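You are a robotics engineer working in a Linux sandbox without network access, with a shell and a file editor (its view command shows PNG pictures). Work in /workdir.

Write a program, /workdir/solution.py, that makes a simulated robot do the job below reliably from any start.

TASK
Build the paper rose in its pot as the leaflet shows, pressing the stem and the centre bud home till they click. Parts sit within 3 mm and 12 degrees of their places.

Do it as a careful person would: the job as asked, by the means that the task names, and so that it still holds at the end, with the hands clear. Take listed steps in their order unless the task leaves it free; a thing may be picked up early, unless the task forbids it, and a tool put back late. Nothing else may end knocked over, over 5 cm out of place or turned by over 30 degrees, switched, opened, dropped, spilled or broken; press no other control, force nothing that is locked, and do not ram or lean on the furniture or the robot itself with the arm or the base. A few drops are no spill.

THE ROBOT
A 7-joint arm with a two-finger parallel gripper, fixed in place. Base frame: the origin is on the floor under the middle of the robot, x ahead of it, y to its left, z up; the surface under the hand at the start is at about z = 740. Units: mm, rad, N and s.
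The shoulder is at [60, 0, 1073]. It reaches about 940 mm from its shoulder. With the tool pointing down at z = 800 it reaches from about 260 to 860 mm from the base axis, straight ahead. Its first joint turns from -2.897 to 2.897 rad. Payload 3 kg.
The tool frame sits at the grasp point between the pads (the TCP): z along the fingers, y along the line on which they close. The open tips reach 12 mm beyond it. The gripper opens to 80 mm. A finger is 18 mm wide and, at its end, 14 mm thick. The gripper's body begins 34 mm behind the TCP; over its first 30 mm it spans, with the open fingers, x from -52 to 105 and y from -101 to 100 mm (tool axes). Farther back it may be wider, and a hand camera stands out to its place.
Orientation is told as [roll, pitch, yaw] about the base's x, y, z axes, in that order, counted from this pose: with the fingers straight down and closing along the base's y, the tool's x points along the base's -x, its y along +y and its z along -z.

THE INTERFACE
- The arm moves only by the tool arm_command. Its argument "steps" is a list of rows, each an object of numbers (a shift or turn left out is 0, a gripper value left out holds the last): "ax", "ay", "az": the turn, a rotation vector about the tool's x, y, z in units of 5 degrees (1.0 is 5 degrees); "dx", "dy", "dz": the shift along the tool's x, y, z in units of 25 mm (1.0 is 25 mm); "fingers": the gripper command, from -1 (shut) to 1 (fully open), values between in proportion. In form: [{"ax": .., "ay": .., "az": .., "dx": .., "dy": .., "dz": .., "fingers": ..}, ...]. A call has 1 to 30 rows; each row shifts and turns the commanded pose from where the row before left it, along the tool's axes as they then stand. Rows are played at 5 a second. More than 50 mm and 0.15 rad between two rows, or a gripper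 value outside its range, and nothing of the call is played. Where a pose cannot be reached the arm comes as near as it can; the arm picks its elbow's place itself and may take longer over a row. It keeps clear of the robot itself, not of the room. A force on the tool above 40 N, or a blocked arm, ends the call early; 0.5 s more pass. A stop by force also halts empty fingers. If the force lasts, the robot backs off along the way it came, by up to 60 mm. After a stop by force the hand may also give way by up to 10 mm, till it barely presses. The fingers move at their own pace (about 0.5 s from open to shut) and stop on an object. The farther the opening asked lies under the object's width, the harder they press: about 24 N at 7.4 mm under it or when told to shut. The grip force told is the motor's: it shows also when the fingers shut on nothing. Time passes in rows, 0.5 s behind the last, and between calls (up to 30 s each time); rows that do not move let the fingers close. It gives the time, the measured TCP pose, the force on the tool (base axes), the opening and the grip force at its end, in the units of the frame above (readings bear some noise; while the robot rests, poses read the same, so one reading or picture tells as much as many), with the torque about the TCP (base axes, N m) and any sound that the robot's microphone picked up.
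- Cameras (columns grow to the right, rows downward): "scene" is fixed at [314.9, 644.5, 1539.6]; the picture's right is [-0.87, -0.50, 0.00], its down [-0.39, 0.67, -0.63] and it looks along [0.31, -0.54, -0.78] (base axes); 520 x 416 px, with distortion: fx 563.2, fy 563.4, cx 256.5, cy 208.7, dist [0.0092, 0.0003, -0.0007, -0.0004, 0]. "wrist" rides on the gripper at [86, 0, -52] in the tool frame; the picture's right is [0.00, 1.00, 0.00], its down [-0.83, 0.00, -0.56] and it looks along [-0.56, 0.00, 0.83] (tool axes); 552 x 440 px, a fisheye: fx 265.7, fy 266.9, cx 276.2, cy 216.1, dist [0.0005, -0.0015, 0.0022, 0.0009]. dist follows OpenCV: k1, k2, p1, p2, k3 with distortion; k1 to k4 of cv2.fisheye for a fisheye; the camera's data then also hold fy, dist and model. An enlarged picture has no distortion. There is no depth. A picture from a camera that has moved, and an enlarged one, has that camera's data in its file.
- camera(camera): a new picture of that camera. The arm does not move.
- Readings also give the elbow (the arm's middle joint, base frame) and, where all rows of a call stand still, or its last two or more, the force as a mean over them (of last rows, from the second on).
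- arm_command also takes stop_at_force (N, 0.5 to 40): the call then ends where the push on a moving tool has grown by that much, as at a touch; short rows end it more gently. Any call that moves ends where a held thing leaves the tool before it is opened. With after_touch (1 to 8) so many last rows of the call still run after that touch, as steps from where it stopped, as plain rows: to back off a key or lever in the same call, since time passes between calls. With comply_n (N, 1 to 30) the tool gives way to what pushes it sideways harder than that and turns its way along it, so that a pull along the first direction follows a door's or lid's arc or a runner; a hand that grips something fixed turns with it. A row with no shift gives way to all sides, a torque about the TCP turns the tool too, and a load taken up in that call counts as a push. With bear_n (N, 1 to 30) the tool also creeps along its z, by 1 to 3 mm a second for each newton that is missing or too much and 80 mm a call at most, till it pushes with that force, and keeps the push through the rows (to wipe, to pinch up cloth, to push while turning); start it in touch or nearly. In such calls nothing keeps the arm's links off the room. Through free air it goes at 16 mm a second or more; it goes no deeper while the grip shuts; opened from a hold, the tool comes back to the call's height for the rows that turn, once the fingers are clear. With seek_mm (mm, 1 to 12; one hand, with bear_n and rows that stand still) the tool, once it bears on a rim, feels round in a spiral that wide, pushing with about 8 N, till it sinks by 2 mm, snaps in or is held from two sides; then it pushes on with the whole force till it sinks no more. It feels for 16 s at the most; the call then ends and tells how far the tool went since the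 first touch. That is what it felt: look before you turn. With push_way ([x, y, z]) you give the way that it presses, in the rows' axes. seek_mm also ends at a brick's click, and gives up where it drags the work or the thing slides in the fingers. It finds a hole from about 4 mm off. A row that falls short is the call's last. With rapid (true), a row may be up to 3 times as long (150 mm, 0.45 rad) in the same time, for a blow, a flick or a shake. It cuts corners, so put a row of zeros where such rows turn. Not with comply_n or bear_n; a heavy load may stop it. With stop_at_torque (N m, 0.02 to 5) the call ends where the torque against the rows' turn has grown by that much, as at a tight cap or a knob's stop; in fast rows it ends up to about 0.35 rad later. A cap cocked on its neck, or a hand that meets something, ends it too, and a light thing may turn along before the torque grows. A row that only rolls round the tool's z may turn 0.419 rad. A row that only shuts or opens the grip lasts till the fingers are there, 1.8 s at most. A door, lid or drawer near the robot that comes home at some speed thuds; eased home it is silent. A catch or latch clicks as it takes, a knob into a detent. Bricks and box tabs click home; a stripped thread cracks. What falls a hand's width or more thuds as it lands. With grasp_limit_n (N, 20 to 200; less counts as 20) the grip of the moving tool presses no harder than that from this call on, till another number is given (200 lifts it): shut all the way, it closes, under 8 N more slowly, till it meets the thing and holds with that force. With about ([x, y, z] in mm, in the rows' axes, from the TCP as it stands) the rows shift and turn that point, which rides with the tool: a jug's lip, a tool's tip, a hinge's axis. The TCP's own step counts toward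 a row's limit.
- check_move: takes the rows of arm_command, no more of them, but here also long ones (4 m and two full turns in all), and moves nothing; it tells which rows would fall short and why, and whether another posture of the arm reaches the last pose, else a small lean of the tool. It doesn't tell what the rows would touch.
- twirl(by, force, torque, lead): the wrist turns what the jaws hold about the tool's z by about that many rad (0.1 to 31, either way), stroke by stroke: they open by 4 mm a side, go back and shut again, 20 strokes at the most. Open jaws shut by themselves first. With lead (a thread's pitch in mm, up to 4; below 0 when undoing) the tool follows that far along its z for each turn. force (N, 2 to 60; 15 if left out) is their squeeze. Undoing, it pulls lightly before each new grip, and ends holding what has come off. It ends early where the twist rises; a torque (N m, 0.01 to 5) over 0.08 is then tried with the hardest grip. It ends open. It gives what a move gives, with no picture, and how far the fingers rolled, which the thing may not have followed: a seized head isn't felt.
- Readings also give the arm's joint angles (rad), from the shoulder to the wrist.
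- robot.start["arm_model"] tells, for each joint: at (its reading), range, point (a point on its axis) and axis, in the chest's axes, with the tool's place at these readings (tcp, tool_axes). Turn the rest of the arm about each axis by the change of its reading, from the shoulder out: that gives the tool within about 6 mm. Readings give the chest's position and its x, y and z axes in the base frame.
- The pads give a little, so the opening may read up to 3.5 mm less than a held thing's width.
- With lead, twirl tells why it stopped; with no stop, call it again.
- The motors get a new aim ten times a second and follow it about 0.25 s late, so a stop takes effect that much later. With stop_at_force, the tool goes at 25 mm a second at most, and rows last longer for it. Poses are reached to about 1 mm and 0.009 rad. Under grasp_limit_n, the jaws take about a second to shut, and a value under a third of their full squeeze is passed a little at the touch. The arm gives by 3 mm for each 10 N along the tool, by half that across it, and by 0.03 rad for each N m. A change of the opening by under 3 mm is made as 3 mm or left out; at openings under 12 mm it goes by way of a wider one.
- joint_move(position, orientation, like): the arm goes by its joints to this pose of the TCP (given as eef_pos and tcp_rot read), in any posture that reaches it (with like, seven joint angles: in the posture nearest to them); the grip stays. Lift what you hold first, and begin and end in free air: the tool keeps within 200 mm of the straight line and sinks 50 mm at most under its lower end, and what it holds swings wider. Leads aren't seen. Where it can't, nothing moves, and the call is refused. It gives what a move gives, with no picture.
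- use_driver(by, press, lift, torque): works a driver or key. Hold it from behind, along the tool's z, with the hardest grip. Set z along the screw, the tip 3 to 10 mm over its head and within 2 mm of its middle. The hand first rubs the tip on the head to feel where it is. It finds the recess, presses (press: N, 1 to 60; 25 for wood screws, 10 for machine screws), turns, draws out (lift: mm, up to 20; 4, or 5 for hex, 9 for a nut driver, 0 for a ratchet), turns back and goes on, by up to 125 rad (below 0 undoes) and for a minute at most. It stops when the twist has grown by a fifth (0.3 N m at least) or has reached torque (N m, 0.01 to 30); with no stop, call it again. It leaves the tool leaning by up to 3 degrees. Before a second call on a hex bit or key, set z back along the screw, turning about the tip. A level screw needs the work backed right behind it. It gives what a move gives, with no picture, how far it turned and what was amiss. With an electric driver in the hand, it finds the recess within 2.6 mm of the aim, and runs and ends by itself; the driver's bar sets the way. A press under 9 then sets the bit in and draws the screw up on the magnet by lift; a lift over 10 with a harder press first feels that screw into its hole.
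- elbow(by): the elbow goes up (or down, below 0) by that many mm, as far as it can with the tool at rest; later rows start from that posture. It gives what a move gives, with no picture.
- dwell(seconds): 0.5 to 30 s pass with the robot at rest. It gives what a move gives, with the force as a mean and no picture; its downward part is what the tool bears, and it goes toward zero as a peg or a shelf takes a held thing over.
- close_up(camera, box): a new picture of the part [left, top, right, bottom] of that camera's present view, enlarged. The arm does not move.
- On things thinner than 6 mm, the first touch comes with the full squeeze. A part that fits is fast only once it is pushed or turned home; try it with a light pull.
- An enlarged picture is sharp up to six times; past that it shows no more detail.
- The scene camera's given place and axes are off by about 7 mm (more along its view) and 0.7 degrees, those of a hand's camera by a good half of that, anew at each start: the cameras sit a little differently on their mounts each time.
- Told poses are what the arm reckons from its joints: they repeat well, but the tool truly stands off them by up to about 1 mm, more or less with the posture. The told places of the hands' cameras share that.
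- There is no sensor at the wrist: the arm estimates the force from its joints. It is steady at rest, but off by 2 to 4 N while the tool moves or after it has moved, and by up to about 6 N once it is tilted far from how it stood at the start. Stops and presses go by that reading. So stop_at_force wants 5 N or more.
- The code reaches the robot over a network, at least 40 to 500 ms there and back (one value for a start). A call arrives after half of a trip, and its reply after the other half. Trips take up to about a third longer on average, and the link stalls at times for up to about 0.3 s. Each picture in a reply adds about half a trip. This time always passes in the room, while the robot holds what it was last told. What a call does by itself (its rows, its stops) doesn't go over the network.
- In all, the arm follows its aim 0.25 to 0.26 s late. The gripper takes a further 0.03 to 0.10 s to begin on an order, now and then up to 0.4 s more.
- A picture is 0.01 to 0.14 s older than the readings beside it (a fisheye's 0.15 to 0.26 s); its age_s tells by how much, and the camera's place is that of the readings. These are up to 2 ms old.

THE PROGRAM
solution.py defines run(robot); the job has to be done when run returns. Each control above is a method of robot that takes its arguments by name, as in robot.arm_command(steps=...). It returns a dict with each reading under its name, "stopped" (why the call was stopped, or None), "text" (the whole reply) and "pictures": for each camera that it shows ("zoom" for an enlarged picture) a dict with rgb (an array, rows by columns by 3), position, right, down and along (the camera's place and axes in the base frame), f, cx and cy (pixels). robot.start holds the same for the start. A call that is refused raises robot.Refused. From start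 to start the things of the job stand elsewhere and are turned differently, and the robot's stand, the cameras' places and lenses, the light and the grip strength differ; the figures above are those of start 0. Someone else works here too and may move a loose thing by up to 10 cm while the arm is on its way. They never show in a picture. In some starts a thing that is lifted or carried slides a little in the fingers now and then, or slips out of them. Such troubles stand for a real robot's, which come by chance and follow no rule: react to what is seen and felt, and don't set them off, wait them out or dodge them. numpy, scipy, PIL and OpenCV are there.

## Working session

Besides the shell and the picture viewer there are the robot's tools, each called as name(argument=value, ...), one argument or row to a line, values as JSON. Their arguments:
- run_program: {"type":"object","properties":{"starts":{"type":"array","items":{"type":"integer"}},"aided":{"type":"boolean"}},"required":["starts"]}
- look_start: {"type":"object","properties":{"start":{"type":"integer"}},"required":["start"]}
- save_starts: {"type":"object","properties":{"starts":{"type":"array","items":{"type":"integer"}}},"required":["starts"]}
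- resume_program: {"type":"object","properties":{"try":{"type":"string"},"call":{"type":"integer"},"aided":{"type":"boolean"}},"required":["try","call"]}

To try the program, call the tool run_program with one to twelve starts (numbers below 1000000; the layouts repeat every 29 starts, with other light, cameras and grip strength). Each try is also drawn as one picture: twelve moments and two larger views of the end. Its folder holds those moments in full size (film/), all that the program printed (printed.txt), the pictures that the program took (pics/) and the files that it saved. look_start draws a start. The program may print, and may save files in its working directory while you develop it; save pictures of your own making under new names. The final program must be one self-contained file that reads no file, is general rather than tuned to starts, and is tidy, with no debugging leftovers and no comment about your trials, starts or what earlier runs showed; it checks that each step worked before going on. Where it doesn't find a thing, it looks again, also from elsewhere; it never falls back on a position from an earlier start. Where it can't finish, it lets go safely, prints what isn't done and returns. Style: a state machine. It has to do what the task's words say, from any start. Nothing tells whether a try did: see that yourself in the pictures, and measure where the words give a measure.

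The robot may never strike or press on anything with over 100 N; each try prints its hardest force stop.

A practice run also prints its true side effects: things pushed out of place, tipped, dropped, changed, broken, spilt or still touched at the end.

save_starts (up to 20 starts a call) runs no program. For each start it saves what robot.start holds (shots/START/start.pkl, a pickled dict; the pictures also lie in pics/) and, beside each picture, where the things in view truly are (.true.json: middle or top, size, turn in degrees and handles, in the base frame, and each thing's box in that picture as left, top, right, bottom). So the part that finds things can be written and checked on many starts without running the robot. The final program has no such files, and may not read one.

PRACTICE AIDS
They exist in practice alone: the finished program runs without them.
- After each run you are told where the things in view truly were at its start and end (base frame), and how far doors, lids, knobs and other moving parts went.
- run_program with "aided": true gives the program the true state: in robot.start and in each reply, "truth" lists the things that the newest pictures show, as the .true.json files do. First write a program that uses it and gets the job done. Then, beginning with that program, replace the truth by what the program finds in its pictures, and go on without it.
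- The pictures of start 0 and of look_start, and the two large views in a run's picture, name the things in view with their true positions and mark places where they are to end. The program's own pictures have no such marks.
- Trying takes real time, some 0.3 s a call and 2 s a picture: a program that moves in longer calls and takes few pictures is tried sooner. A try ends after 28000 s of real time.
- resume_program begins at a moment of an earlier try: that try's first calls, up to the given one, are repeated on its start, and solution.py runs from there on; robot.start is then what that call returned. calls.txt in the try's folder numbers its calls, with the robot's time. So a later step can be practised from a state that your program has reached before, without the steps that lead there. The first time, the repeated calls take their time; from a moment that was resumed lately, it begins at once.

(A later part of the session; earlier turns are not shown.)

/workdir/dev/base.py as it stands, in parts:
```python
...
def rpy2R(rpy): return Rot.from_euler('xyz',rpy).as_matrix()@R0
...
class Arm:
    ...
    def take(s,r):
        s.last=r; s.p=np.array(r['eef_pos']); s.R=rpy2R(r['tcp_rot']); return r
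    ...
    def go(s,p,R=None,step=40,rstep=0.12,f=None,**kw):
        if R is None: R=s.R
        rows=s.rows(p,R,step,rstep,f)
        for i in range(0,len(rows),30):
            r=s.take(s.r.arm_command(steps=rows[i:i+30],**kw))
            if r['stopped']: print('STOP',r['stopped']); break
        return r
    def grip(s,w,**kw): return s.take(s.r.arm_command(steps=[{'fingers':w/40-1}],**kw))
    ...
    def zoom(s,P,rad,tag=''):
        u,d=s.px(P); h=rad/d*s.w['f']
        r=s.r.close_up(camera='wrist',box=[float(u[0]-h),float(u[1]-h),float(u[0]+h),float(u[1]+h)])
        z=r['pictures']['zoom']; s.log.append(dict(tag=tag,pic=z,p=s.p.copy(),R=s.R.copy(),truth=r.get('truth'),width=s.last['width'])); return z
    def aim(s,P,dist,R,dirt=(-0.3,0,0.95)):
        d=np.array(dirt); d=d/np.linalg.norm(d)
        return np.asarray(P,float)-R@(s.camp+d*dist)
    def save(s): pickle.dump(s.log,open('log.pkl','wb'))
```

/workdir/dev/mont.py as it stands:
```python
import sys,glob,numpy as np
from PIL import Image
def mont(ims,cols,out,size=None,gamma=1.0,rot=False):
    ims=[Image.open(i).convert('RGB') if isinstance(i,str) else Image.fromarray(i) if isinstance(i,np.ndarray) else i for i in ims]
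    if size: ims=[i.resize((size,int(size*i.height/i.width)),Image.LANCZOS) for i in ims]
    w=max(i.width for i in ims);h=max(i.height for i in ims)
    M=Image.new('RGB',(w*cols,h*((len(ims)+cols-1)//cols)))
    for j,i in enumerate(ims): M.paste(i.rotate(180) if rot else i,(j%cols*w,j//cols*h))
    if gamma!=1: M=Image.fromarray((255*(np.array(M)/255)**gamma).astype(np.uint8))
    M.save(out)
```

View /workdir/pics/a.png

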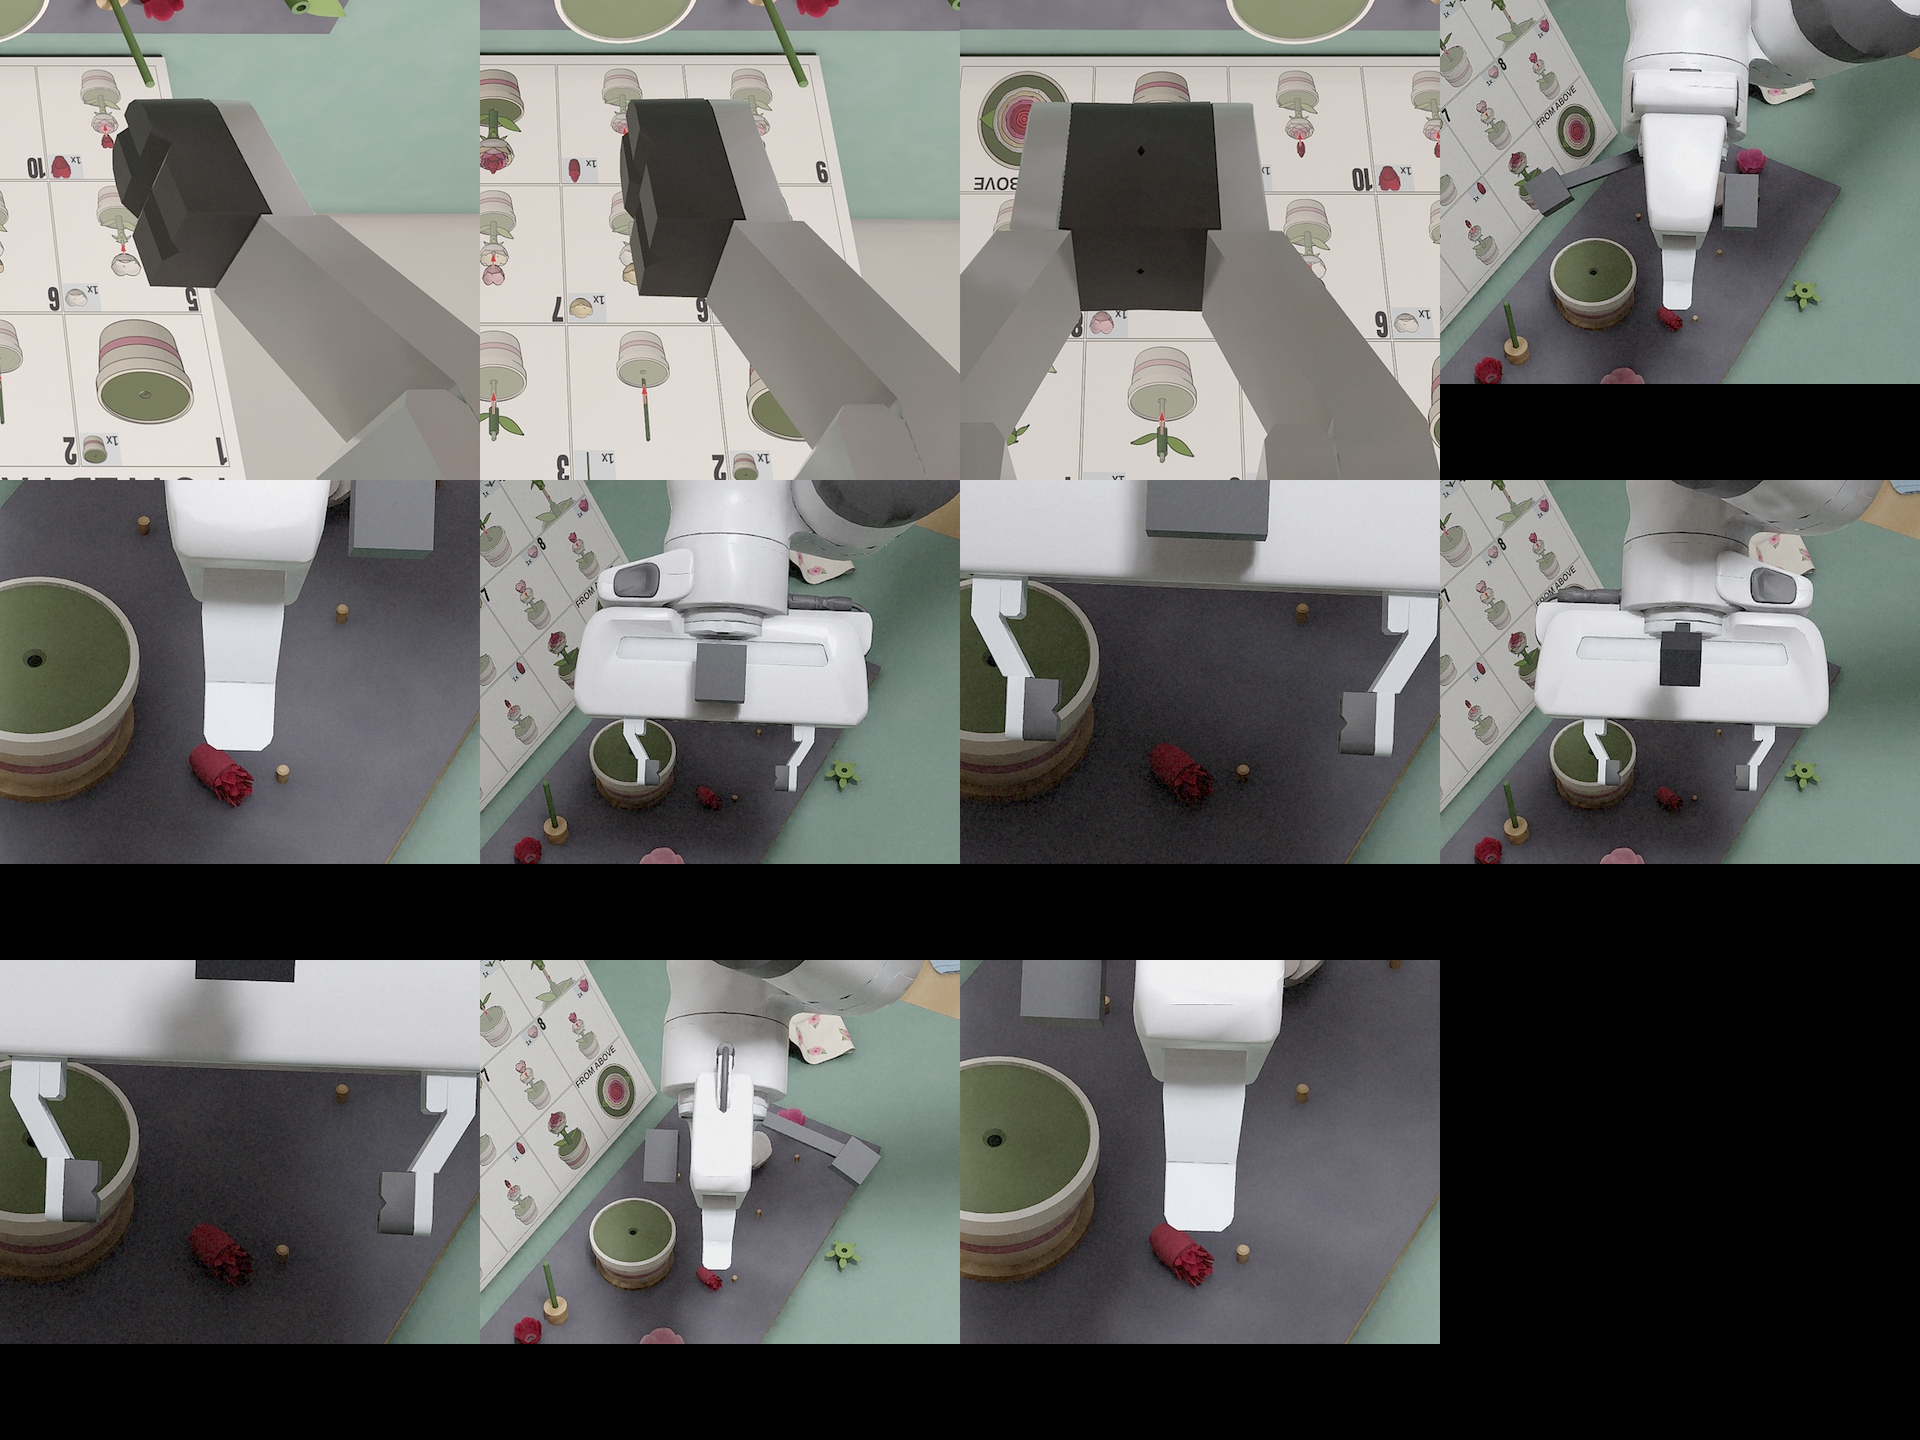

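```bash
cd /workdir; cat > dev/e4.py <<'E'
def run(robot):
    A=Arm(robot); T={t['name']:t for t in robot.start['truth']}
    pot=np.array([657,190,797.])
    for yaw,pitch,roll,dist,dirt in [(0,0,0,200,(-.3,0,1)),(0,0,0,300,(-.3,0,1)),(0,0,0,150,(-.55,0,1)),(0.8,0,0,200,(-.3,0,1)),(1.57,0,0,200,(-.3,0,1)),(1.57,0,0,260,(-.8,0.2,1)),(0,0.3,0,200,(-.5,0,1)),
          (-0.8,0,0,200,(-.3,0,1)),(-1.57,0,0,200,(-.3,0,1)),(-1.57,0,0,260,(-.8,-.2,1)),(0,-0.3,0,220,(-.3,0,1)),(0,0,0.35,220,(-.4,0,1)),(0,0,-0.35,220,(-.4,0,1)),(0,0,0,260,(-1.2,0,1)),(0,0,0,240,(-.6,.5,1)),(0,0,0,240,(-.6,-.5,1))]:
        R=rpy2R([roll,pitch,yaw]); p=A.aim(pot,dist,R,dirt)
        A.go([A.p[0],A.p[1],max(A.p[2],930)]); A.go([p[0],p[1],max(p[2],930)],R); A.go(p,R); A.zoom(pot,52,'pot')
    def look(P,az,el,dist,rad,tag):
        R=rpy2R([0,0,az]); e=np.radians(el)
        p=A.aim(P,dist,R,(-np.cos(e),0,np.sin(e)))
        if np.linalg.norm(p[:2]-A.p[:2])>150: A.go([A.p[0],A.p[1],920]); A.go([p[0],p[1],920],R)
        A.go(p,R); A.zoom(P,rad,tag)
    for n,azs in [('leaf sprig',(-0.9,-0.45,0)),('cream petal layer',(-0.42,0,.42)),('pale pink petal layer',(-.42,0,.42)),('green calyx',(-.42,0,.42)),('white petal layer',(-.42,0,.42)),('deep pink petal layer',(-.42,0,.42))]:
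        P=np.array(T[n]['centre']); rad=max(T[n]['size'])*0.62
        for az in azs: look(P,az,88,190,rad,n)
        for az in azs[::-1]: look(P,az,55,180,rad,n)
        for az in azs: look(P,az,26,200,rad,n) if n!='leaf sprig' else look(P,az,38,200,rad,n)
        A.go([A.p[0],A.p[1],930])
    A.save()
E
cat dev/base.py dev/e4.py > solution.py
```

```text
(no output)
```

run_program(
  starts=[0],
  aided=true,
)

```text
start 0: the program crashed; ended at 63 s after 66 calls; force stops 0; side effects: none; picture: runs/007_start0/film.png
truly, at the start (base frame, mm): leaf sprig middle [686.0, 428.0, 764.0], turned -109.0 degrees; green calyx middle [460.0, 68.0, 750.0], turned -34.0 degrees; white petal layer middle [622.0, -5.0, 760.0], turned 178.0 degrees; cream petal layer middle [605.0, 373.0, 760.0], turned 100.0 degrees; pale pink petal layer middle [564.0, 282.0, 760.0], turned -62.0 degrees; deep pink petal layer middle [597.0, -76.0, 760.0], turned -47.0 degrees; red petal layer middle [693.0, 333.0, 760.0], turned 164.0 degrees; rose stem middle [687.0, 295.0, 798.0], turned -90.0 degrees; centre bud middle [569.0, 177.0, 757.0], turned -18.0 degrees; plaster-filled flower pot middle [657.0, 190.0, 774.0], turned -90.0 degrees; rose project board middle [617.0, 190.0, 754.0], turned -90.0 degrees
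truly, at the end (base frame, mm): leaf sprig middle [686.0, 428.0, 764.0], turned -109.0 degrees; green calyx middle [460.0, 68.0, 750.0], turned -34.0 degrees; white petal layer middle [622.0, -5.0, 760.0], turned 178.0 degrees; cream petal layer middle [605.0, 373.0, 760.0], turned 100.0 degrees; pale pink petal layer middle [564.0, 282.0, 760.0], turned -62.0 degrees; deep pink petal layer middle [597.0, -76.0, 760.0], turned -47.0 degrees; red petal layer middle [693.0, 333.0, 760.0], turned 164.0 degrees; rose stem middle [687.0, 295.0, 798.0], turned -90.0 degrees; centre bud middle [569.0, 177.0, 757.0], turned -18.0 degrees; plaster-filled flower pot middle [657.0, 190.0, 774.0], turned -90.0 degrees; rose leaflet middle [876.0, 156.0, 873.0], turned -90.0 degrees; rose project board middle [617.0, 190.0, 754.0], turned -90.0 degrees
Traceback (most recent call last):
  File "solution.py", line 59, in run
    for az in azs: look(P,az,88,190,rad,n)
                   ~~~~^^^^^^^^^^^^^^^^^^^
  File "solution.py", line 56, in look
    A.go(p,R); A.zoom(P,rad,tag)
               ~~~~~~^^^^^^^^^^^
  File "solution.py", line 39, in zoom
    r=s.r.close_up(camera='wrist',box=[float(u[0]-h),float(u[1]-h),float(u[0]+h),float(u[1]+h)])
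Refused: -10.077479407938213 is not a number from 0 to 440
```

```bash
cd /workdir; cat > dev/e5.py <<'E'
def run(robot):
    A=Arm(robot); T={t['name']:t for t in robot.start['truth']}
    pot=np.array([578,493,797.])
    for yaw,pitch,roll,dist,dirt in [(0,0,0,200,(-.3,0,1)),(0,0,0,300,(-.3,0,1)),(0.8,0,0,200,(-.3,0,1)),(1.57,0,0,200,(-.3,0,1)),(1.57,0,0,260,(-.8,0.2,1)),(0,0.3,0,200,(-.5,0,1)),
          (-0.8,0,0,200,(-.3,0,1)),(-1.57,0,0,200,(-.3,0,1)),(0,-0.3,0,220,(-.3,0,1)),(0,0,0,260,(-1.2,0,1))]:
        R=Rot.from_euler('z',np.pi/4).as_matrix()@rpy2R([roll,pitch,yaw]); p=A.aim(pot,dist,R,dirt)
        A.go([A.p[0],A.p[1],max(A.p[2],930)]); A.go([p[0],p[1],max(p[2],930)],R); A.go(p,R); A.zoom(pot,52,'pot')
    def look(P,az,el,dist,rad,tag):
        R=rpy2R([0,0,az]); e=np.radians(el)
        p=A.aim(P,dist,R,(-np.cos(e),0,np.sin(e)))
        if np.linalg.norm(p[:2]-A.p[:2])>150: A.go([A.p[0],A.p[1],920]); A.go([p[0],p[1],920],R)
        A.go(p,R); A.zoom(P,rad,tag)
    for n,azs in [('red petal layer',(0.1,0.52,0.94)),('centre bud',(0.4,0.8,1.2)),('leaf sprig',(0.2,0.9,1.6)),('rose stem',(0.6,1.2))]:
        P=np.array(T[n]['centre']); rad=max(T[n]['size'])*0.66
        for az in azs: look(P,az,88,190,rad,n)
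        for az in azs[::-1]: look(P,az,55,180,rad,n)
        for az in azs: look(P,az,24,200,rad,n)
        A.go([A.p[0],A.p[1],930])
    A.save()
E
cat dev/base.py dev/e5.py > solution.py
```

```text
(no output)
```

run_program(
  starts=[1],
  aided=true,
)

```text
start 1: the program crashed; ended at 88 s after 98 calls; force stops 0; side effects: none; picture: runs/008_start1/film.png
truly, at the start (base frame, mm): leaf sprig middle [422.0, 695.0, 764.0], turned -98.0 degrees; green calyx middle [301.0, 607.0, 759.0], turned -150.0 degrees; white petal layer middle [716.0, 387.0, 760.0], turned -120.0 degrees; cream petal layer middle [349.0, 438.0, 751.0], turned -119.0 degrees; pale pink petal layer middle [629.0, 365.0, 760.0], turned -153.0 degrees; deep pink petal layer middle [611.0, 229.0, 760.0], turned 173.0 degrees; red petal layer middle [451.0, 241.0, 751.0], turned -75.0 degrees; rose stem middle [525.0, 588.0, 798.0], turned -45.0 degrees; centre bud middle [521.0, 394.0, 764.0], turned -45.0 degrees
truly, at the end (base frame, mm): leaf sprig middle [422.0, 695.0, 764.0], turned -98.0 degrees; green calyx middle [301.0, 607.0, 759.0], turned -150.0 degrees; white petal layer middle [716.0, 387.0, 760.0], turned -120.0 degrees; cream petal layer middle [349.0, 438.0, 751.0], turned -119.0 degrees; pale pink petal layer middle [629.0, 365.0, 760.0], turned -153.0 degrees; deep pink petal layer middle [611.0, 229.0, 760.0], turned 173.0 degrees; red petal layer middle [451.0, 241.0, 751.0], turned -75.0 degrees; rose stem middle [525.0, 588.0, 798.0], turned -45.0 degrees; centre bud middle [521.0, 394.0, 764.0], turned -45.0 degrees; rose project board middle [549.0, 465.0, 754.0], turned -45.0 degrees; plaster-filled flower pot middle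 [578.0, 493.0, 774.0], turned -45.0 degrees; rose leaflet middle [744.0, 655.0, 873.0], turned -49.0 degrees
Traceback (most recent call last):
  File "solution.py", line 61, in run
    for az in azs: look(P,az,24,200,rad,n)
                   ~~~~^^^^^^^^^^^^^^^^^^^
  File "solution.py", line 56, in look
    A.go(p,R); A.zoom(P,rad,tag)
               ~~~~~~^^^^^^^^^^^
  File "solution.py", line 39, in zoom
    r=s.r.close_up(camera='wrist',box=[float(u[0]-h),float(u[1]-h),float(u[0]+h),float(u[1]+h)])
Refused: 440.72075680099925 is not a number from 0 to 440
```

```bash
cd /workdir; python3 - <<'E'
s=open('dev/base.py').read()
s=s.replace("box=[float(u[0]-h),float(u[1]-h),float(u[0]+h),float(u[1]+h)]","box=np.clip([u[0]-h,u[1]-h,u[0]+h,u[1]+h],0,[552,440,552,440]).tolist()")
open('dev/base.py','w').write(s)
s=open('dev/e4.py').read()
a=s.index("    for yaw,pitch"); b=s.index("    def look")
s=s[:a]+s[b:]
s=s.replace("[('leaf sprig',(-0.9,-0.45,0)),('cream petal layer',(-0.42,0,.42)),('pale pink petal layer',(-.42,0,.42)),('green calyx',(-.42,0,.42)),","[('green calyx',(-.42,0,.42)),('centre bud',(-.7,0,.7)),")
s=s.replace("look(P,az,88,","look(P,az,84,").replace("if n!='leaf sprig'","if n!='centre bud'")
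open('dev/e4b.py','w').write(s)
E
cat dev/base.py dev/e4b.py > solution.py; ls runs/007_start0/pics/*zoom.png | wc -l;  ls runs/008_start1/pics/*zoom.png | wc -l
```

```text
16
34
```

run_program(
  starts=[0],
  aided=true,
)

```text
start 0: the program ran to its end; ended at 70 s after 80 calls; force stops 0; side effects: none; picture: runs/009_start0/film.png
truly, at the start (base frame, mm): leaf sprig middle [686.0, 428.0, 764.0], turned -109.0 degrees; green calyx middle [460.0, 68.0, 750.0], turned -34.0 degrees; white petal layer middle [622.0, -5.0, 760.0], turned 178.0 degrees; cream petal layer middle [605.0, 373.0, 760.0], turned 100.0 degrees; pale pink petal layer middle [564.0, 282.0, 760.0], turned -62.0 degrees; deep pink petal layer middle [597.0, -76.0, 760.0], turned -47.0 degrees; red petal layer middle [693.0, 333.0, 760.0], turned 164.0 degrees; rose stem middle [687.0, 295.0, 798.0], turned -90.0 degrees; centre bud middle [569.0, 177.0, 757.0], turned -18.0 degrees; plaster-filled flower pot middle [657.0, 190.0, 774.0], turned -90.0 degrees; rose project board middle [617.0, 190.0, 754.0], turned -90.0 degrees
truly, at the end (base frame, mm): leaf sprig middle [686.0, 428.0, 764.0], turned -109.0 degrees; green calyx middle [460.0, 68.0, 750.0], turned -34.0 degrees; white petal layer middle [622.0, -5.0, 760.0], turned 178.0 degrees; cream petal layer middle [605.0, 373.0, 760.0], turned 100.0 degrees; pale pink petal layer middle [564.0, 282.0, 760.0], turned -62.0 degrees; deep pink petal layer middle [597.0, -76.0, 760.0], turned -47.0 degrees; red petal layer middle [693.0, 333.0, 760.0], turned 164.0 degrees; rose stem middle [687.0, 295.0, 798.0], turned -90.0 degrees; centre bud middle [569.0, 177.0, 757.0], turned -18.0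 degrees; floral cloth middle [744.0, -325.0, 766.0], its own corners [[787.0, -370.0, 740.0], [697.0, -464.0, 758.0], [612.0, -245.0, 740.0], [759.0, -143.0, 740.0]], 29% lying open; plaster-filled flower pot middle [657.0, 190.0, 774.0], turned -90.0 degrees; rose project board middle [617.0, 190.0, 754.0], turned -90.0 degrees
```

```bash
cd /workdir; sed -e "s/\[('green calyx',(-.42,0,.42)),('centre bud',(-.7,0,.7)),('white petal layer',(-.42,0,.42)),('deep pink petal layer',(-.42,0,.42))\]/[('leaf sprig',(-0.6,-0.1,0.5)),('cream petal layer',(-0.42,0,.42)),('pale pink petal layer',(-.42,0,.42))]/" -e "s/look(P,az,84,190/look(P,az,80,190/" dev/e4b.py > dev/e4c.py; grep -n "for n,azs" dev/e4c.py; cat dev/base.py dev/e4c.py > solution.py
```

```text
9:    for n,azs in [('leaf sprig',(-0.6,-0.1,0.5)),('cream petal layer',(-0.42,0,.42)),('pale pink petal layer',(-.42,0,.42))]:
```

run_program(
  starts=[0],
  aided=true,
)

```text
start 0: the program ran to its end; ended at 52 s after 59 calls; force stops 0; side effects: none; picture: runs/010_start0/film.png
truly, at the start (base frame, mm): leaf sprig middle [686.0, 428.0, 764.0], turned -109.0 degrees; green calyx middle [460.0, 68.0, 750.0], turned -34.0 degrees; white petal layer middle [622.0, -5.0, 760.0], turned 178.0 degrees; cream petal layer middle [605.0, 373.0, 760.0], turned 100.0 degrees; pale pink petal layer middle [564.0, 282.0, 760.0], turned -62.0 degrees; deep pink petal layer middle [597.0, -76.0, 760.0], turned -47.0 degrees; red petal layer middle [693.0, 333.0, 760.0], turned 164.0 degrees; rose stem middle [687.0, 295.0, 798.0], turned -90.0 degrees; centre bud middle [569.0, 177.0, 757.0], turned -18.0 degrees; plaster-filled flower pot middle [657.0, 190.0, 774.0], turned -90.0 degrees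; rose project board middle [617.0, 190.0, 754.0], turned -90.0 degrees
truly, at the end (base frame, mm): leaf sprig middle [686.0, 428.0, 764.0], turned -109.0 degrees; green calyx middle [460.0, 68.0, 750.0], turned -34.0 degrees; white petal layer middle [622.0, -5.0, 760.0], turned 178.0 degrees; cream petal layer middle [605.0, 373.0, 760.0], turned 100.0 degrees; pale pink petal layer middle [564.0, 282.0, 760.0], turned -62.0 degrees; deep pink petal layer middle [597.0, -76.0, 760.0], turned -47.0 degrees; red petal layer middle [693.0, 333.0, 760.0], turned 164.0 degrees; rose stem middle [687.0, 295.0, 798.0], turned -90.0 degrees; centre bud middle [569.0, 177.0, 757.0], turned -18.0 degrees; rose project board middle [617.0, 190.0, 754.0], turned -90.0 degrees; plaster-filled flower pot middle [657.0, 190.0, 774.0], turned -90.0 degrees; rose leaflet middle [876.0, 156.0, 873.0], turned -90.0 degrees
```

```bash
cd /workdir; python3 -c "
import sys; sys.path.insert(0,'dev')
from mont import *
fs=sorted(glob.glob('runs/007_start0/pics/*zoom.png'))[::3]+sorted(glob.glob('runs/008_start1/pics/*zoom.png'))[10:]+sorted(glob.glob('runs/009_start0/pics/*zoom.png'))[3:27]+sorted(glob.glob('runs/010_start0/pics/*zoom.png'))[:9]
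mont(fs,9,'pics/a.png',size=220,gamma=0.7,rot=True)"
```

```text
(no output)
```

View /workdir/pics/a.png

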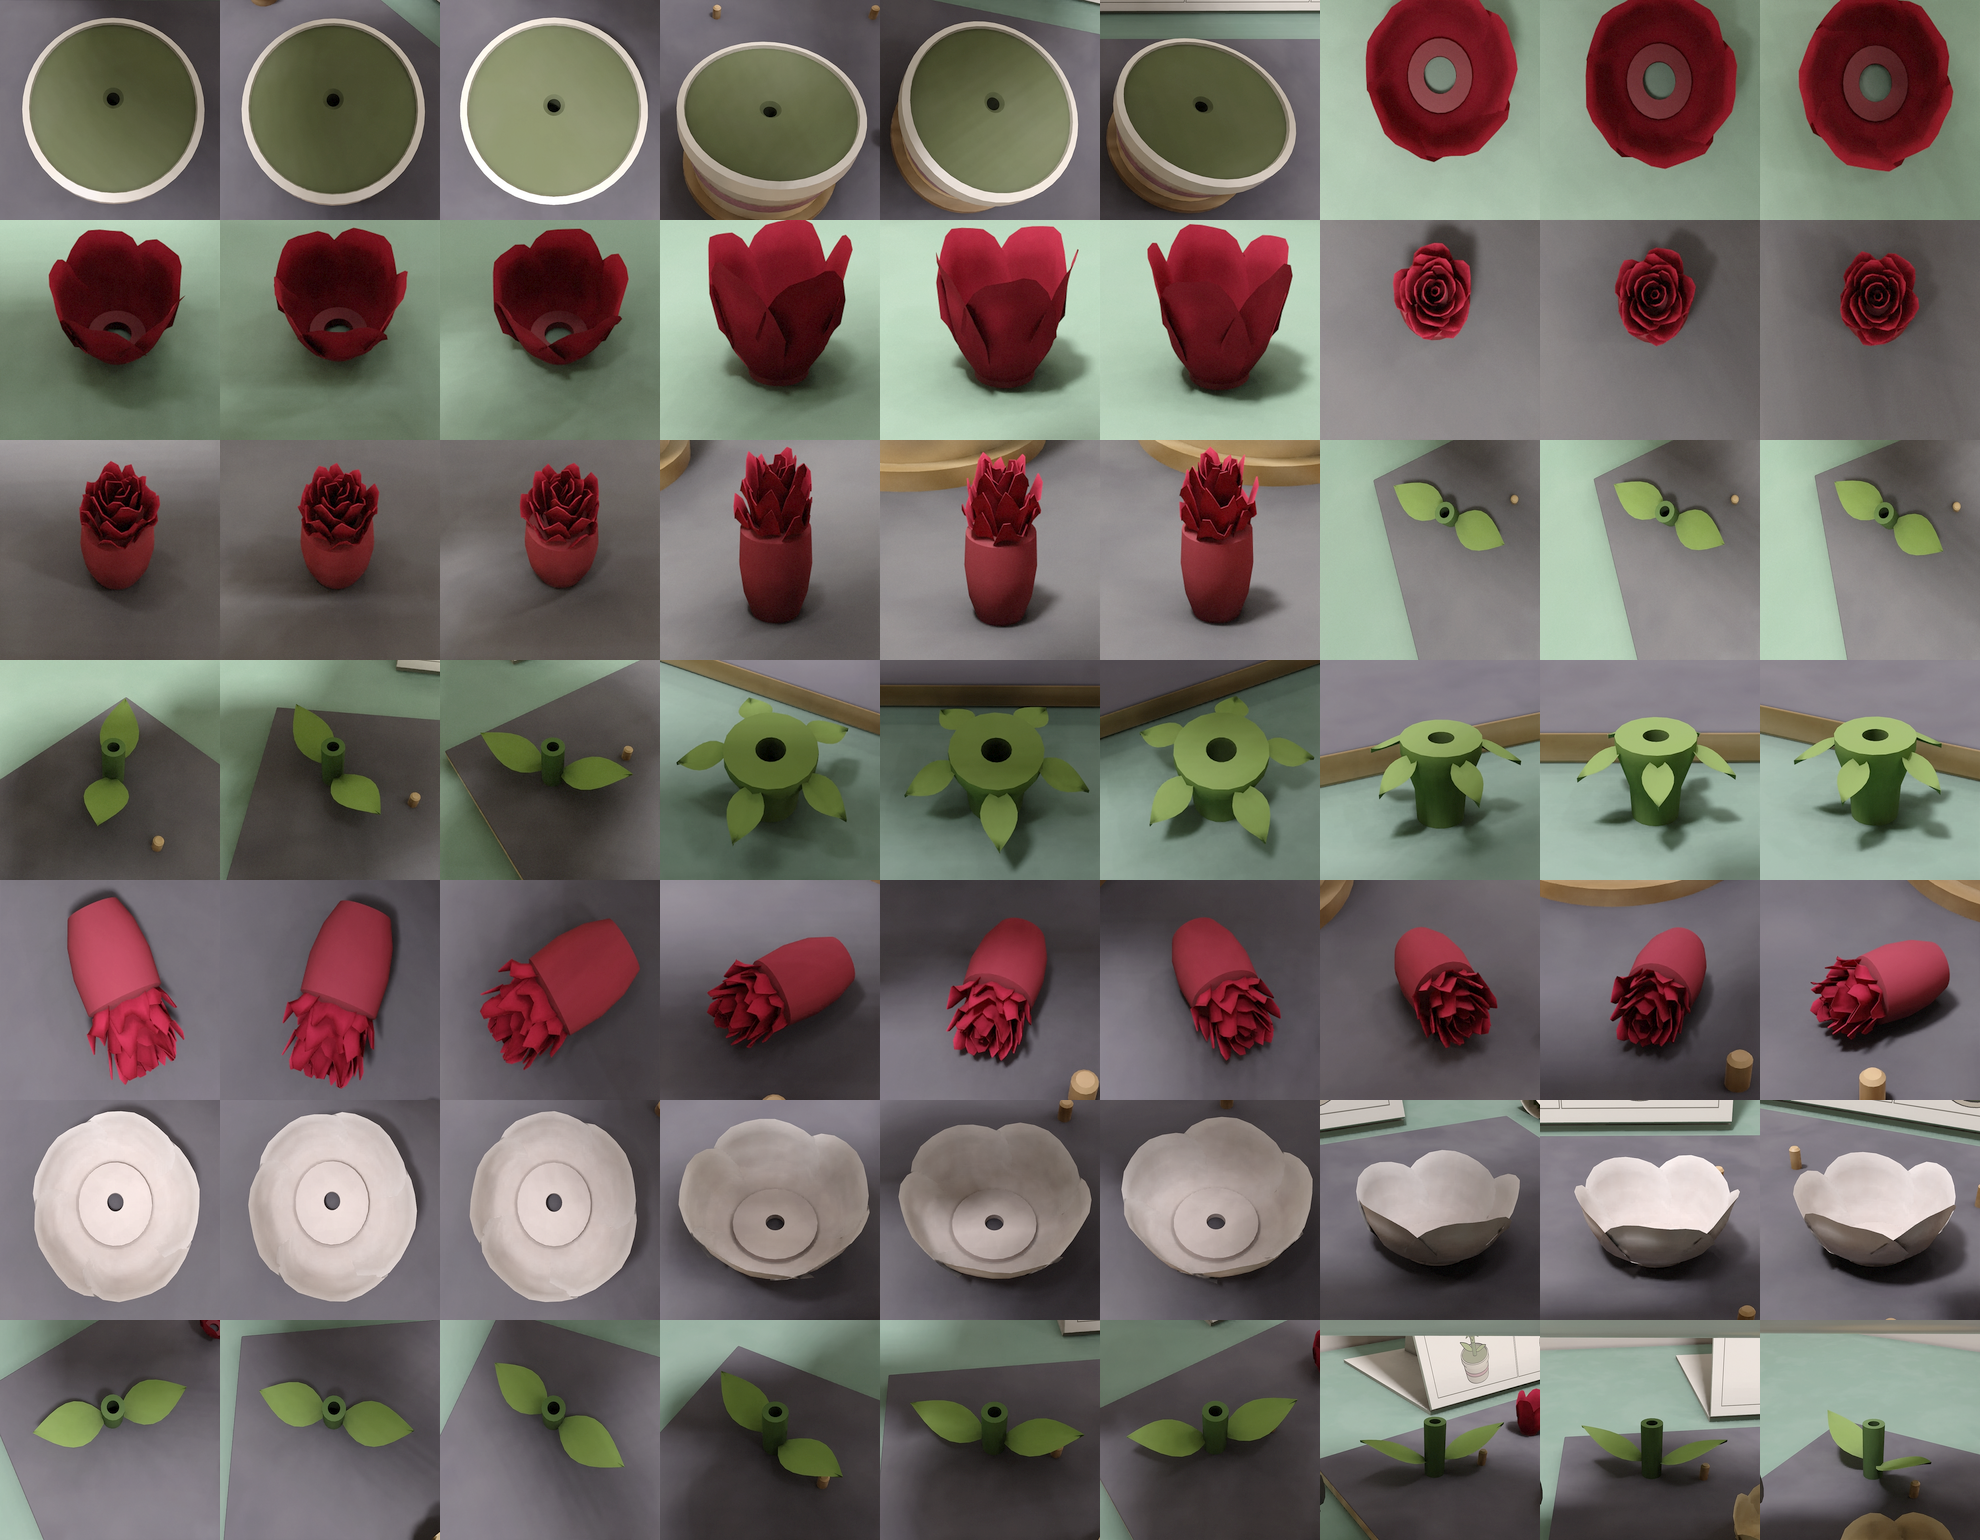

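```bash
cd /workdir; cat > dev/off.py <<'E'
import numpy as np, cv2, json, glob, pickle, sys
from PIL import Image
from scipy.spatial.transform import Rotation as Rot
from scipy.optimize import least_squares
from scipy import ndimage as ndi
R0=np.diag([-1.,1.,-1.])
def rpy2R(rpy): return Rot.from_euler('xyz',rpy).as_matrix()@R0
def loadpic(f):
    d=json.load(open(f[:-4]+'.json')); d['rgb']=np.array(Image.open(f).convert('RGB'))
    for k in ('position','right','down','along'): d[k]=np.array(d[k])
    d['file']=f
    return d
def zooms(run): return [loadpic(f) for f in sorted(glob.glob(f'/workdir/runs/{run}*/pics/*zoom.png'))]
def camRp(d,he=np.zeros(6)):
    R=np.array([d['right'],d['down'],d['along']]).T; u,_,vt=np.linalg.svd(R); R=u@vt
    return R@Rot.from_rotvec(he[3:6]).as_matrix(), d['position']+R@he[:3]
def proj(d,P,he=np.zeros(6)):
    R,p=camRp(d,he); c=(P-p)@R; return d['f']*c[...,:2]/c[...,2:]+[d['cx'],d['cy']]
def samp(img,uv): return cv2.remap(img,uv[...,0].astype(np.float32),uv[...,1].astype(np.float32),cv2.INTER_LINEAR,borderMode=cv2.BORDER_REPLICATE)
E
cat > dev/cal1.py <<'E'
from off import *
def cal(Z,c0,verbose=True):
    a=np.linspace(0,2*np.pi,120,endpoint=False); ring=np.c_[np.cos(a),np.sin(a),0*a]
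    def model(x,d):
        c=x[6:9]; R,p=camRp(d,x[:6]); 
        near=(ring@(p-c))>x[9]
        return c+ring*x[9]-np.outer(~near,[0,0,x[10]])
    x=np.r_[np.zeros(6),c0,42.5,2]
    for it,w in enumerate((40,15,6,6)):
        obs=[]
        for d in Z:
            im=cv2.GaussianBlur(d['rgb'].astype(np.float32),(0,0),1.0); g=(im[...,2]+3)/(im[...,1]+3)
            u=proj(d,model(x,d),x[:6]); t=np.roll(u,-1,0)-np.roll(u,1,0); n=np.c_[t[:,1],-t[:,0]]; n/=np.linalg.norm(n,axis=1)[:,None]
            n*=np.sign(((u-u.mean(0))*n).sum(1))[:,None]
            s=np.arange(-w,w+.01,.25); pr=samp(g if it<2 else im[...,2].copy(),u[:,None]+n[:,None]*s[None,:,None])
            if it<2: 
                th=np.median(g[int(u[:,1].mean())+40:int(u[:,1].mean())+80,int(u[:,0].mean())-30:int(u[:,0].mean())+30])+0.17
                k=(pr>th).argmax(1)
            else:
                lo=pr[:,:4].mean(1,keepdims=True); hi=pr.max(1,keepdims=True)
                pr=samp(g,u[:,None]+n[:,None]*s[None,:,None]); k=ndi.gaussian_filter1d(pr,2,axis=1,order=1).argmax(1)
            obs.append((u+n*s[k][:,None],n))
        def res(x): return np.concatenate([((proj(d,model(x,d),x[:6])-o)*n).sum(1)*np.linalg.norm(d['position']-x[6:9])/d['f'] for d,(o,n) in zip(Z,obs)])
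        x=least_squares(res,x,loss='soft_l1',f_scale=.3,x_scale=[1,1,1,.005,.005,.005,1,1,1,1,1]).x
    print('he',x[:3].round(2),np.degrees(x[3:6]).round(3),'pot',x[6:].round(2))
    r=res(x).reshape(len(Z),-1)
    if verbose:
      for ri,(o,n) in zip(r,obs):
        Am=np.c_[n,np.ones(len(n))]; b=np.linalg.lstsq(Am,ri,rcond=None)[0]; print(b.round(2),(ri-Am@b).std().round(3))
    return x
if __name__=='__main__':
    x0=cal(zooms('007'),[657,190,799]); x1=cal(zooms('008')[:10],[578.2,493.4,799])
    pickle.dump({0:x0[:6],1:x1[:6]},open('he.pkl','wb'))
E
cd dev; python3 cal1.py
```

```text
he [ 2.35 -1.57  5.08] [-0.254 -0.185 -0.09 ] pot [657.02 189.95 799.56  41.88   1.64]
[-0.56 -0.84  0.16] 0.172
[ 0.11  0.01 -0.06] 0.148
[-0.14 -0.29  0.12] 0.093
[-0.17  0.16  0.05] 0.233
[-0.06  0.27  0.08] 0.157
[-0.06 -0.1  -0.29] 0.359
[-0.15  0.15 -0.14] 0.184
[0.27 0.24 0.05] 0.159
[ 0.38 -0.04  0.08] 0.19
[-0.06  0.08  0.03] 0.089
[ 0.49  0.84 -0.16] 0.152
[-0.24 -0.17 -0.13] 0.276
[0.1  0.28 0.1 ] 0.125
[ 0.5 -0.6 -0. ] 0.217
[ 0.1  -0.04 -0.14] 0.437
[-0.71 -0.3   0.03] 0.135
he [ 1.9  -4.47 -0.59] [-0.05   0.143 -0.101] pot [578.   493.18 799.98  41.85   1.55]
[-0.1   0.23 -0.02] 0.169
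[ 0.03  0.08 -0.12] 0.149
[0.18 0.07 0.11] 0.098
[-0.29 -0.07  0.42] 0.123
[-0.06 -0.35 -0.3 ] 0.392
[ 0.02 -0.06 -0.03] 0.245
[-0.17 -0.33 -0.17] 0.129
[-0.02  0.03  0.03] 0.13
[ 0.09 -0.02 -0.02] 0.188
[-0.2   0.03 -0.06] 0.211
```

```bash
cd /workdir; cat >> dev/base.py <<'E'
def show(tag,r):
    extra=[l for l in r['text'].split('\n') if not l.startswith(('t:','eef_pos','tcp_rot','force:','moment','width','grip_force','joint','elbow','chest'))]
    print(tag,r['eef_pos'],r['tcp_rot'],'F',r['force'],'w',r['width'],r['grip_force'],r['stopped'],extra)
def truth(robot,name=None):
    T={}
    for c in ('scene','wrist'):
        for t in robot.close_up(camera=c,box=[0,0,500,400]).get('truth',[]): T[t['name']]=t
    if name: t=T.get(name,{}); print('   TRUE',name,t.get('centre'),'yaw',t.get('yaw'),'tilt',t.get('tilt'))
    return T
E
cat > dev/p1.py <<'E'
def run(robot):
    A=Arm(robot); T={t['name']:t for t in robot.start['truth']}
    R=rpy2R([0,0,0])
    A.go([687,295,900],R,f=-0.4); A.go([687,295,842],R,step=15); show('at stem',A.last)
    show('grip',A.grip(0)); A.zoom(A.p+[0,0,-15],35,'s')
    show('lift',A.go([687,295,905],R,step=10)); truth(robot,'rose stem')
    A.go([657,190,905],R); show('over',A.go([657,190,894],R)); A.zoom([657,190,800],25,'s')
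    show('down',A.go([657,190,840],R,step=4,stop_at_force=6)); truth(robot,'rose stem')
    show('dwell',A.take(robot.dwell(seconds=0.5)))
    for i in range(3):
        show('press',A.go(A.p+[0,0,-12],R,step=2,stop_at_force=20)); truth(robot,'rose stem')
        show('dwell',A.take(robot.dwell(seconds=0.5)))
        if A.last['force'][2]>15: break
    show('open',A.grip(30)); A.go([657,190,930],R); truth(robot,'rose stem'); truth(robot,'plaster-filled flower pot')
    A.zoom([657,190,835],50,'s')
    print(robot.check_move(steps=[{'dx':-12}])['text'])
    A.save()
E
cat dev/base.py dev/p1.py > solution.py
```

```text
(no output)
```

run_program(
  starts=[0],
  aided=true,
)

```text
start 0: the program ran to its end; ended at 27 s after 34 calls; force stops 0; side effects: none; picture: runs/011_start0/film.png
truly, at the start (base frame, mm): leaf sprig middle [686.0, 428.0, 764.0], turned -109.0 degrees; green calyx middle [460.0, 68.0, 750.0], turned -34.0 degrees; white petal layer middle [622.0, -5.0, 760.0], turned 178.0 degrees; cream petal layer middle [605.0, 373.0, 760.0], turned 100.0 degrees; pale pink petal layer middle [564.0, 282.0, 760.0], turned -62.0 degrees; deep pink petal layer middle [597.0, -76.0, 760.0], turned -47.0 degrees; red petal layer middle [693.0, 333.0, 760.0], turned 164.0 degrees; rose stem middle [687.0, 295.0, 798.0], turned -90.0 degrees; centre bud middle [569.0, 177.0, 757.0], turned -18.0 degrees; plaster-filled flower pot middle [657.0, 190.0, 774.0], turned -90.0 degrees; rose project board middle [617.0, 190.0, 754.0], turned -90.0 degrees
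truly, at the end (base frame, mm): leaf sprig middle [686.0, 428.0, 764.0], turned -109.0 degrees; green calyx middle [460.0, 68.0, 750.0], turned -34.0 degrees; white petal layer middle [622.0, -5.0, 760.0], turned 178.0 degrees; cream petal layer middle [605.0, 373.0, 760.0], turned 100.0 degrees; pale pink petal layer middle [564.0, 282.0, 760.0], turned -62.0 degrees; deep pink petal layer middle [597.0, -76.0, 760.0], turned -47.0 degrees; red petal layer middle [693.0, 333.0, 760.0], turned 164.0 degrees; rose stem middle [657.0, 190.0, 824.0], turned -87.0 degrees; centre bud middle [570.0, 179.0, 757.0], turned 67.0 degrees; plaster-filled flower pot middle [657.0, 190.0, 774.0], turned -90.0 degrees; rose project board middle [617.0, 190.0, 754.0], turned -90.0 degrees; rose leaflet middle [876.0, 156.0, 873.0], turned -90.0 degrees
he commanded pose now lies on the row's line, as far along as the tool got ["stopped in row 8: the force on the tool changed by as much as was asked; the commanded pose now lies on the row's line, as far along as the tool got"]
   TRUE rose stem [657.0, 190.0, 825.0] yaw -89.0 tilt 1
dwell [657.8, 190.3, 869.3] [0.002, -0.003, 0.0] F [0.9, -1.4, 0.0] w 5.2 24.0 None ['mean force: [0.77, -1.38, 0.26]']
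press [658.5, 190.7, 866.5] [-0.002, -0.005, 0.0] F [-1.6, -1.3, 13.6] w 5.2 23.8 None ['heard: snap']
   TRUE rose stem [658.0, 191.0, 824.0] yaw -87.0 tilt 1
dwell [658.2, 190.8, 866.5] [-0.002, -0.009, 0.0] F [0.4, -1.2, 14.2] w 5.2 24.0 None ['mean force: [0.18, -1.09, 14.3]']
STOP stopped in row 6: the force on the tool changed by as much as was asked; the commanded pose now lies on the row's line, as far along as the tool got
press [660.6, 191.4, 866.8] [0.001, -0.004, -0.002] F [0.0, -2.6, 6.3] w 5.5 23.8 stopped in row 6: the force on the tool changed by as much as was asked; the commanded pose now lies on the row's line, as far along as the tool got ["stopped in row 6: the force on the tool changed by as much as was asked; the commanded pose now lies on the row's line, as far along as the tool got"]
   TRUE rose stem [659.0, 191.0, 825.0] yaw -87.0 tilt 2
dwell [660.7, 191.5, 866.9] [0.001, -0.005, -0.002] F [0.3, -2.5, 5.4] w 5.5 23.9 None ['mean force: [0.16, -2.45, 5.43]']
STOP stopped in row 6: the force on the tool changed by as much as was asked; the commanded pose now lies on the row's line, as far along as the tool got
press [661.5, 191.1, 867.0] [0.005, -0.012, 0.0] F [1.3, -2.2, 3.2] w 5.5 24.1 stopped in row 6: the force on the tool changed by as much as was asked; the commanded pose now lies on the row's line, as far along as the tool got ["stopped in row 6: the force on the tool changed by as much as was asked; the commanded pose now lies on the row's line, as far along as the tool got"]
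   TRUE rose stem [660.0, 191.0, 825.0] yaw -88.0 tilt 2
dwell [661.2, 191.1, 867.0] [0.005, -0.003, 0.0] F [2.5, -0.6, 1.7] w 5.5 24.0 None ['mean force: [2.12, -1.17, 2.3]']
open [660.5, 190.8, 867.1] [0.004, -0.005, 0.0] F [4.5, 0.6, -3.1] w 30.4 0.1 None ['mean force: [4.22, 0.52, -2.92]']
   TRUE rose stem [657.0, 190.0, 824.0] yaw -87.0 tilt 0
   TRUE plaster-filled flower pot [657.0, 190.0, 774.0] yaw -90.0 tilt 0
would fall short: row 1 (row 1: the arm is stretched; short by 117.0 mm and 0.0 rad; no clear posture reaches the last pose from here)
```

```bash
cd /workdir; cat runs/011_start0/printed.txt; tail -3 runs/011_start0/calls.txt
```

```text
at stem [687.3, 294.9, 842.1] [0.003, -0.004, 0.0] F [1.2, -0.6, 0.3] w 23.4 0.1 None []
grip [687.2, 294.9, 842.0] [0.003, -0.004, 0.0] F [1.4, -0.5, 0.3] w 5.2 23.8 None ['mean force: [1.28, -0.7, 0.14]']
lift [687.5, 295.0, 905.4] [0.0, 0.002, 0.0] F [1.9, -0.8, -2.0] w 5.2 24.4 None []
   TRUE rose stem [687.0, 295.0, 861.0] yaw -90.0 tilt 0
over [657.6, 190.3, 894.8] [-0.003, -0.005, -0.002] F [1.6, -1.3, -2.9] w 5.2 24.3 None []
STOP stopped in row 8: the force on the tool changed by as much as was asked; the commanded pose now lies on the row's line, as far along as the tool got
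down [657.8, 190.2, 869.3] [0.004, -0.003, 0.0] F [0.7, -1.5, 0.9] w 5.2 24.1 stopped in row 8: the force on the tool changed by as much as was asked; the commanded pose now lies on the row's line, as far along as the tool got ["stopped in row 8: the force on the tool changed by as much as was asked; the commanded pose now lies on the row's line, as far along as the tool got"]
   TRUE rose stem [657.0, 190.0, 825.0] yaw -89.0 tilt 1
dwell [657.8, 190.3, 869.3] [0.002, -0.003, 0.0] F [0.9, -1.4, 0.0] w 5.2 24.0 None ['mean force: [0.77, -1.38, 0.26]']
press [658.5, 190.7, 866.5] [-0.002, -0.005, 0.0] F [-1.6, -1.3, 13.6] w 5.2 23.8 None ['heard: snap']
   TRUE rose stem [658.0, 191.0, 824.0] yaw -87.0 tilt 1
dwell [658.2, 190.8, 866.5] [-0.002, -0.009, 0.0] F [0.4, -1.2, 14.2] w 5.2 24.0 None ['mean force: [0.18, -1.09, 14.3]']
STOP stopped in row 6: the force on the tool changed by as much as was asked; the commanded pose now lies on the row's line, as far along as the tool got
press [660.6, 191.4, 866.8] [0.001, -0.004, -0.002] F [0.0, -2.6, 6.3] w 5.5 23.8 stopped in row 6: the force on the tool changed by as much as was asked; the commanded pose now lies on the row's line, as far along as the tool got ["stopped in row 6: the force on the tool changed by as much as was asked; the commanded pose now lies on the row's line, as far along as the tool got"]
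   TRUE rose stem [659.0, 191.0, 825.0] yaw -87.0 tilt 2
dwell [660.7, 191.5, 866.9] [0.001, -0.005, -0.002] F [0.3, -2.5, 5.4] w 5.5 23.9 None ['mean force: [0.16, -2.45, 5.43]']
STOP stopped in row 6: the force on the tool changed by as much as was asked; the commanded pose now lies on the row's line, as far along as the tool got
press [661.5, 191.1, 867.0] [0.005, -0.012, 0.0] F [1.3, -2.2, 3.2] w 5.5 24.1 stopped in row 6: the force on the tool changed by as much as was asked; the commanded pose now lies on the row's line, as far along as the tool got ["stopped in row 6: the force on the tool changed by as much as was asked; the commanded pose now lies on the row's line, as far along as the tool got"]
   TRUE rose stem [660.0, 191.0, 825.0] yaw -88.0 tilt 2
dwell [661.2, 191.1, 867.0] [0.005, -0.003, 0.0] F [2.5, -0.6, 1.7] w 5.5 24.0 None ['mean force: [2.12, -1.17, 2.3]']
open [660.5, 190.8, 867.1] [0.004, -0.005, 0.0] F [4.5, 0.6, -3.1] w 30.4 0.1 None ['mean force: [4.22, 0.52, -2.92]']
   TRUE rose stem [657.0, 190.0, 824.0] yaw -87.0 tilt 0
   TRUE plaster-filled flower pot [657.0, 190.0, 774.0] yaw -90.0 tilt 0
would fall short: row 1 (row 1: the arm is stretched; short by 117.0 mm and 0.0 rad; no clear posture reaches the last pose from here)
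32 26.8 s close_up
33 27.0 s close_up
34 27.1 s check_move
```

```bash
cd /workdir; cat > dev/p2.py <<'E'
def run(robot):
    A=Arm(robot)
    R=rpy2R([0,0,0])
    A.go([657,190,920],R); 
    cp=np.zeros(3); p0=A.p.copy()
    def st(d,n=1,**kw):
        nonlocal cp
        d=np.array(d,float); t=R.T@d/25/n; cp+=d
        r=A.take(robot.arm_command(steps=[dict(dx=t[0],dy=t[1],dz=t[2])]*n,**kw))
        print(d,n,'err',(A.p-p0-cp).round(1),np.array(r['tcp_rot'])*1000,r['force'],r['t'])
    for i in range(3): st([0,0,0])
    A.take(robot.dwell(seconds=2)); st([0,0,0])
    for i in range(6): st([.3,0,0])
    for i in range(6): st([-.3,0,0])
    for i in range(4): st([0,.3,0])
    for i in range(4): st([0,-.3,0])
    for i in range(6): st([0,0,-2])
    for i in range(2): st([0,0,-10],5); 
    for i in range(2): st([0,0,10],1)
    for i in range(2): st([0,0,-10],5,stop_at_force=8); 
    for i in range(2): st([0,0,20],1); st([0,0,-20],10)
    for i in range(3): st([0,0,0],3)
E
cat dev/base.py dev/p2.py > solution.py
```

```text
(no output)
```

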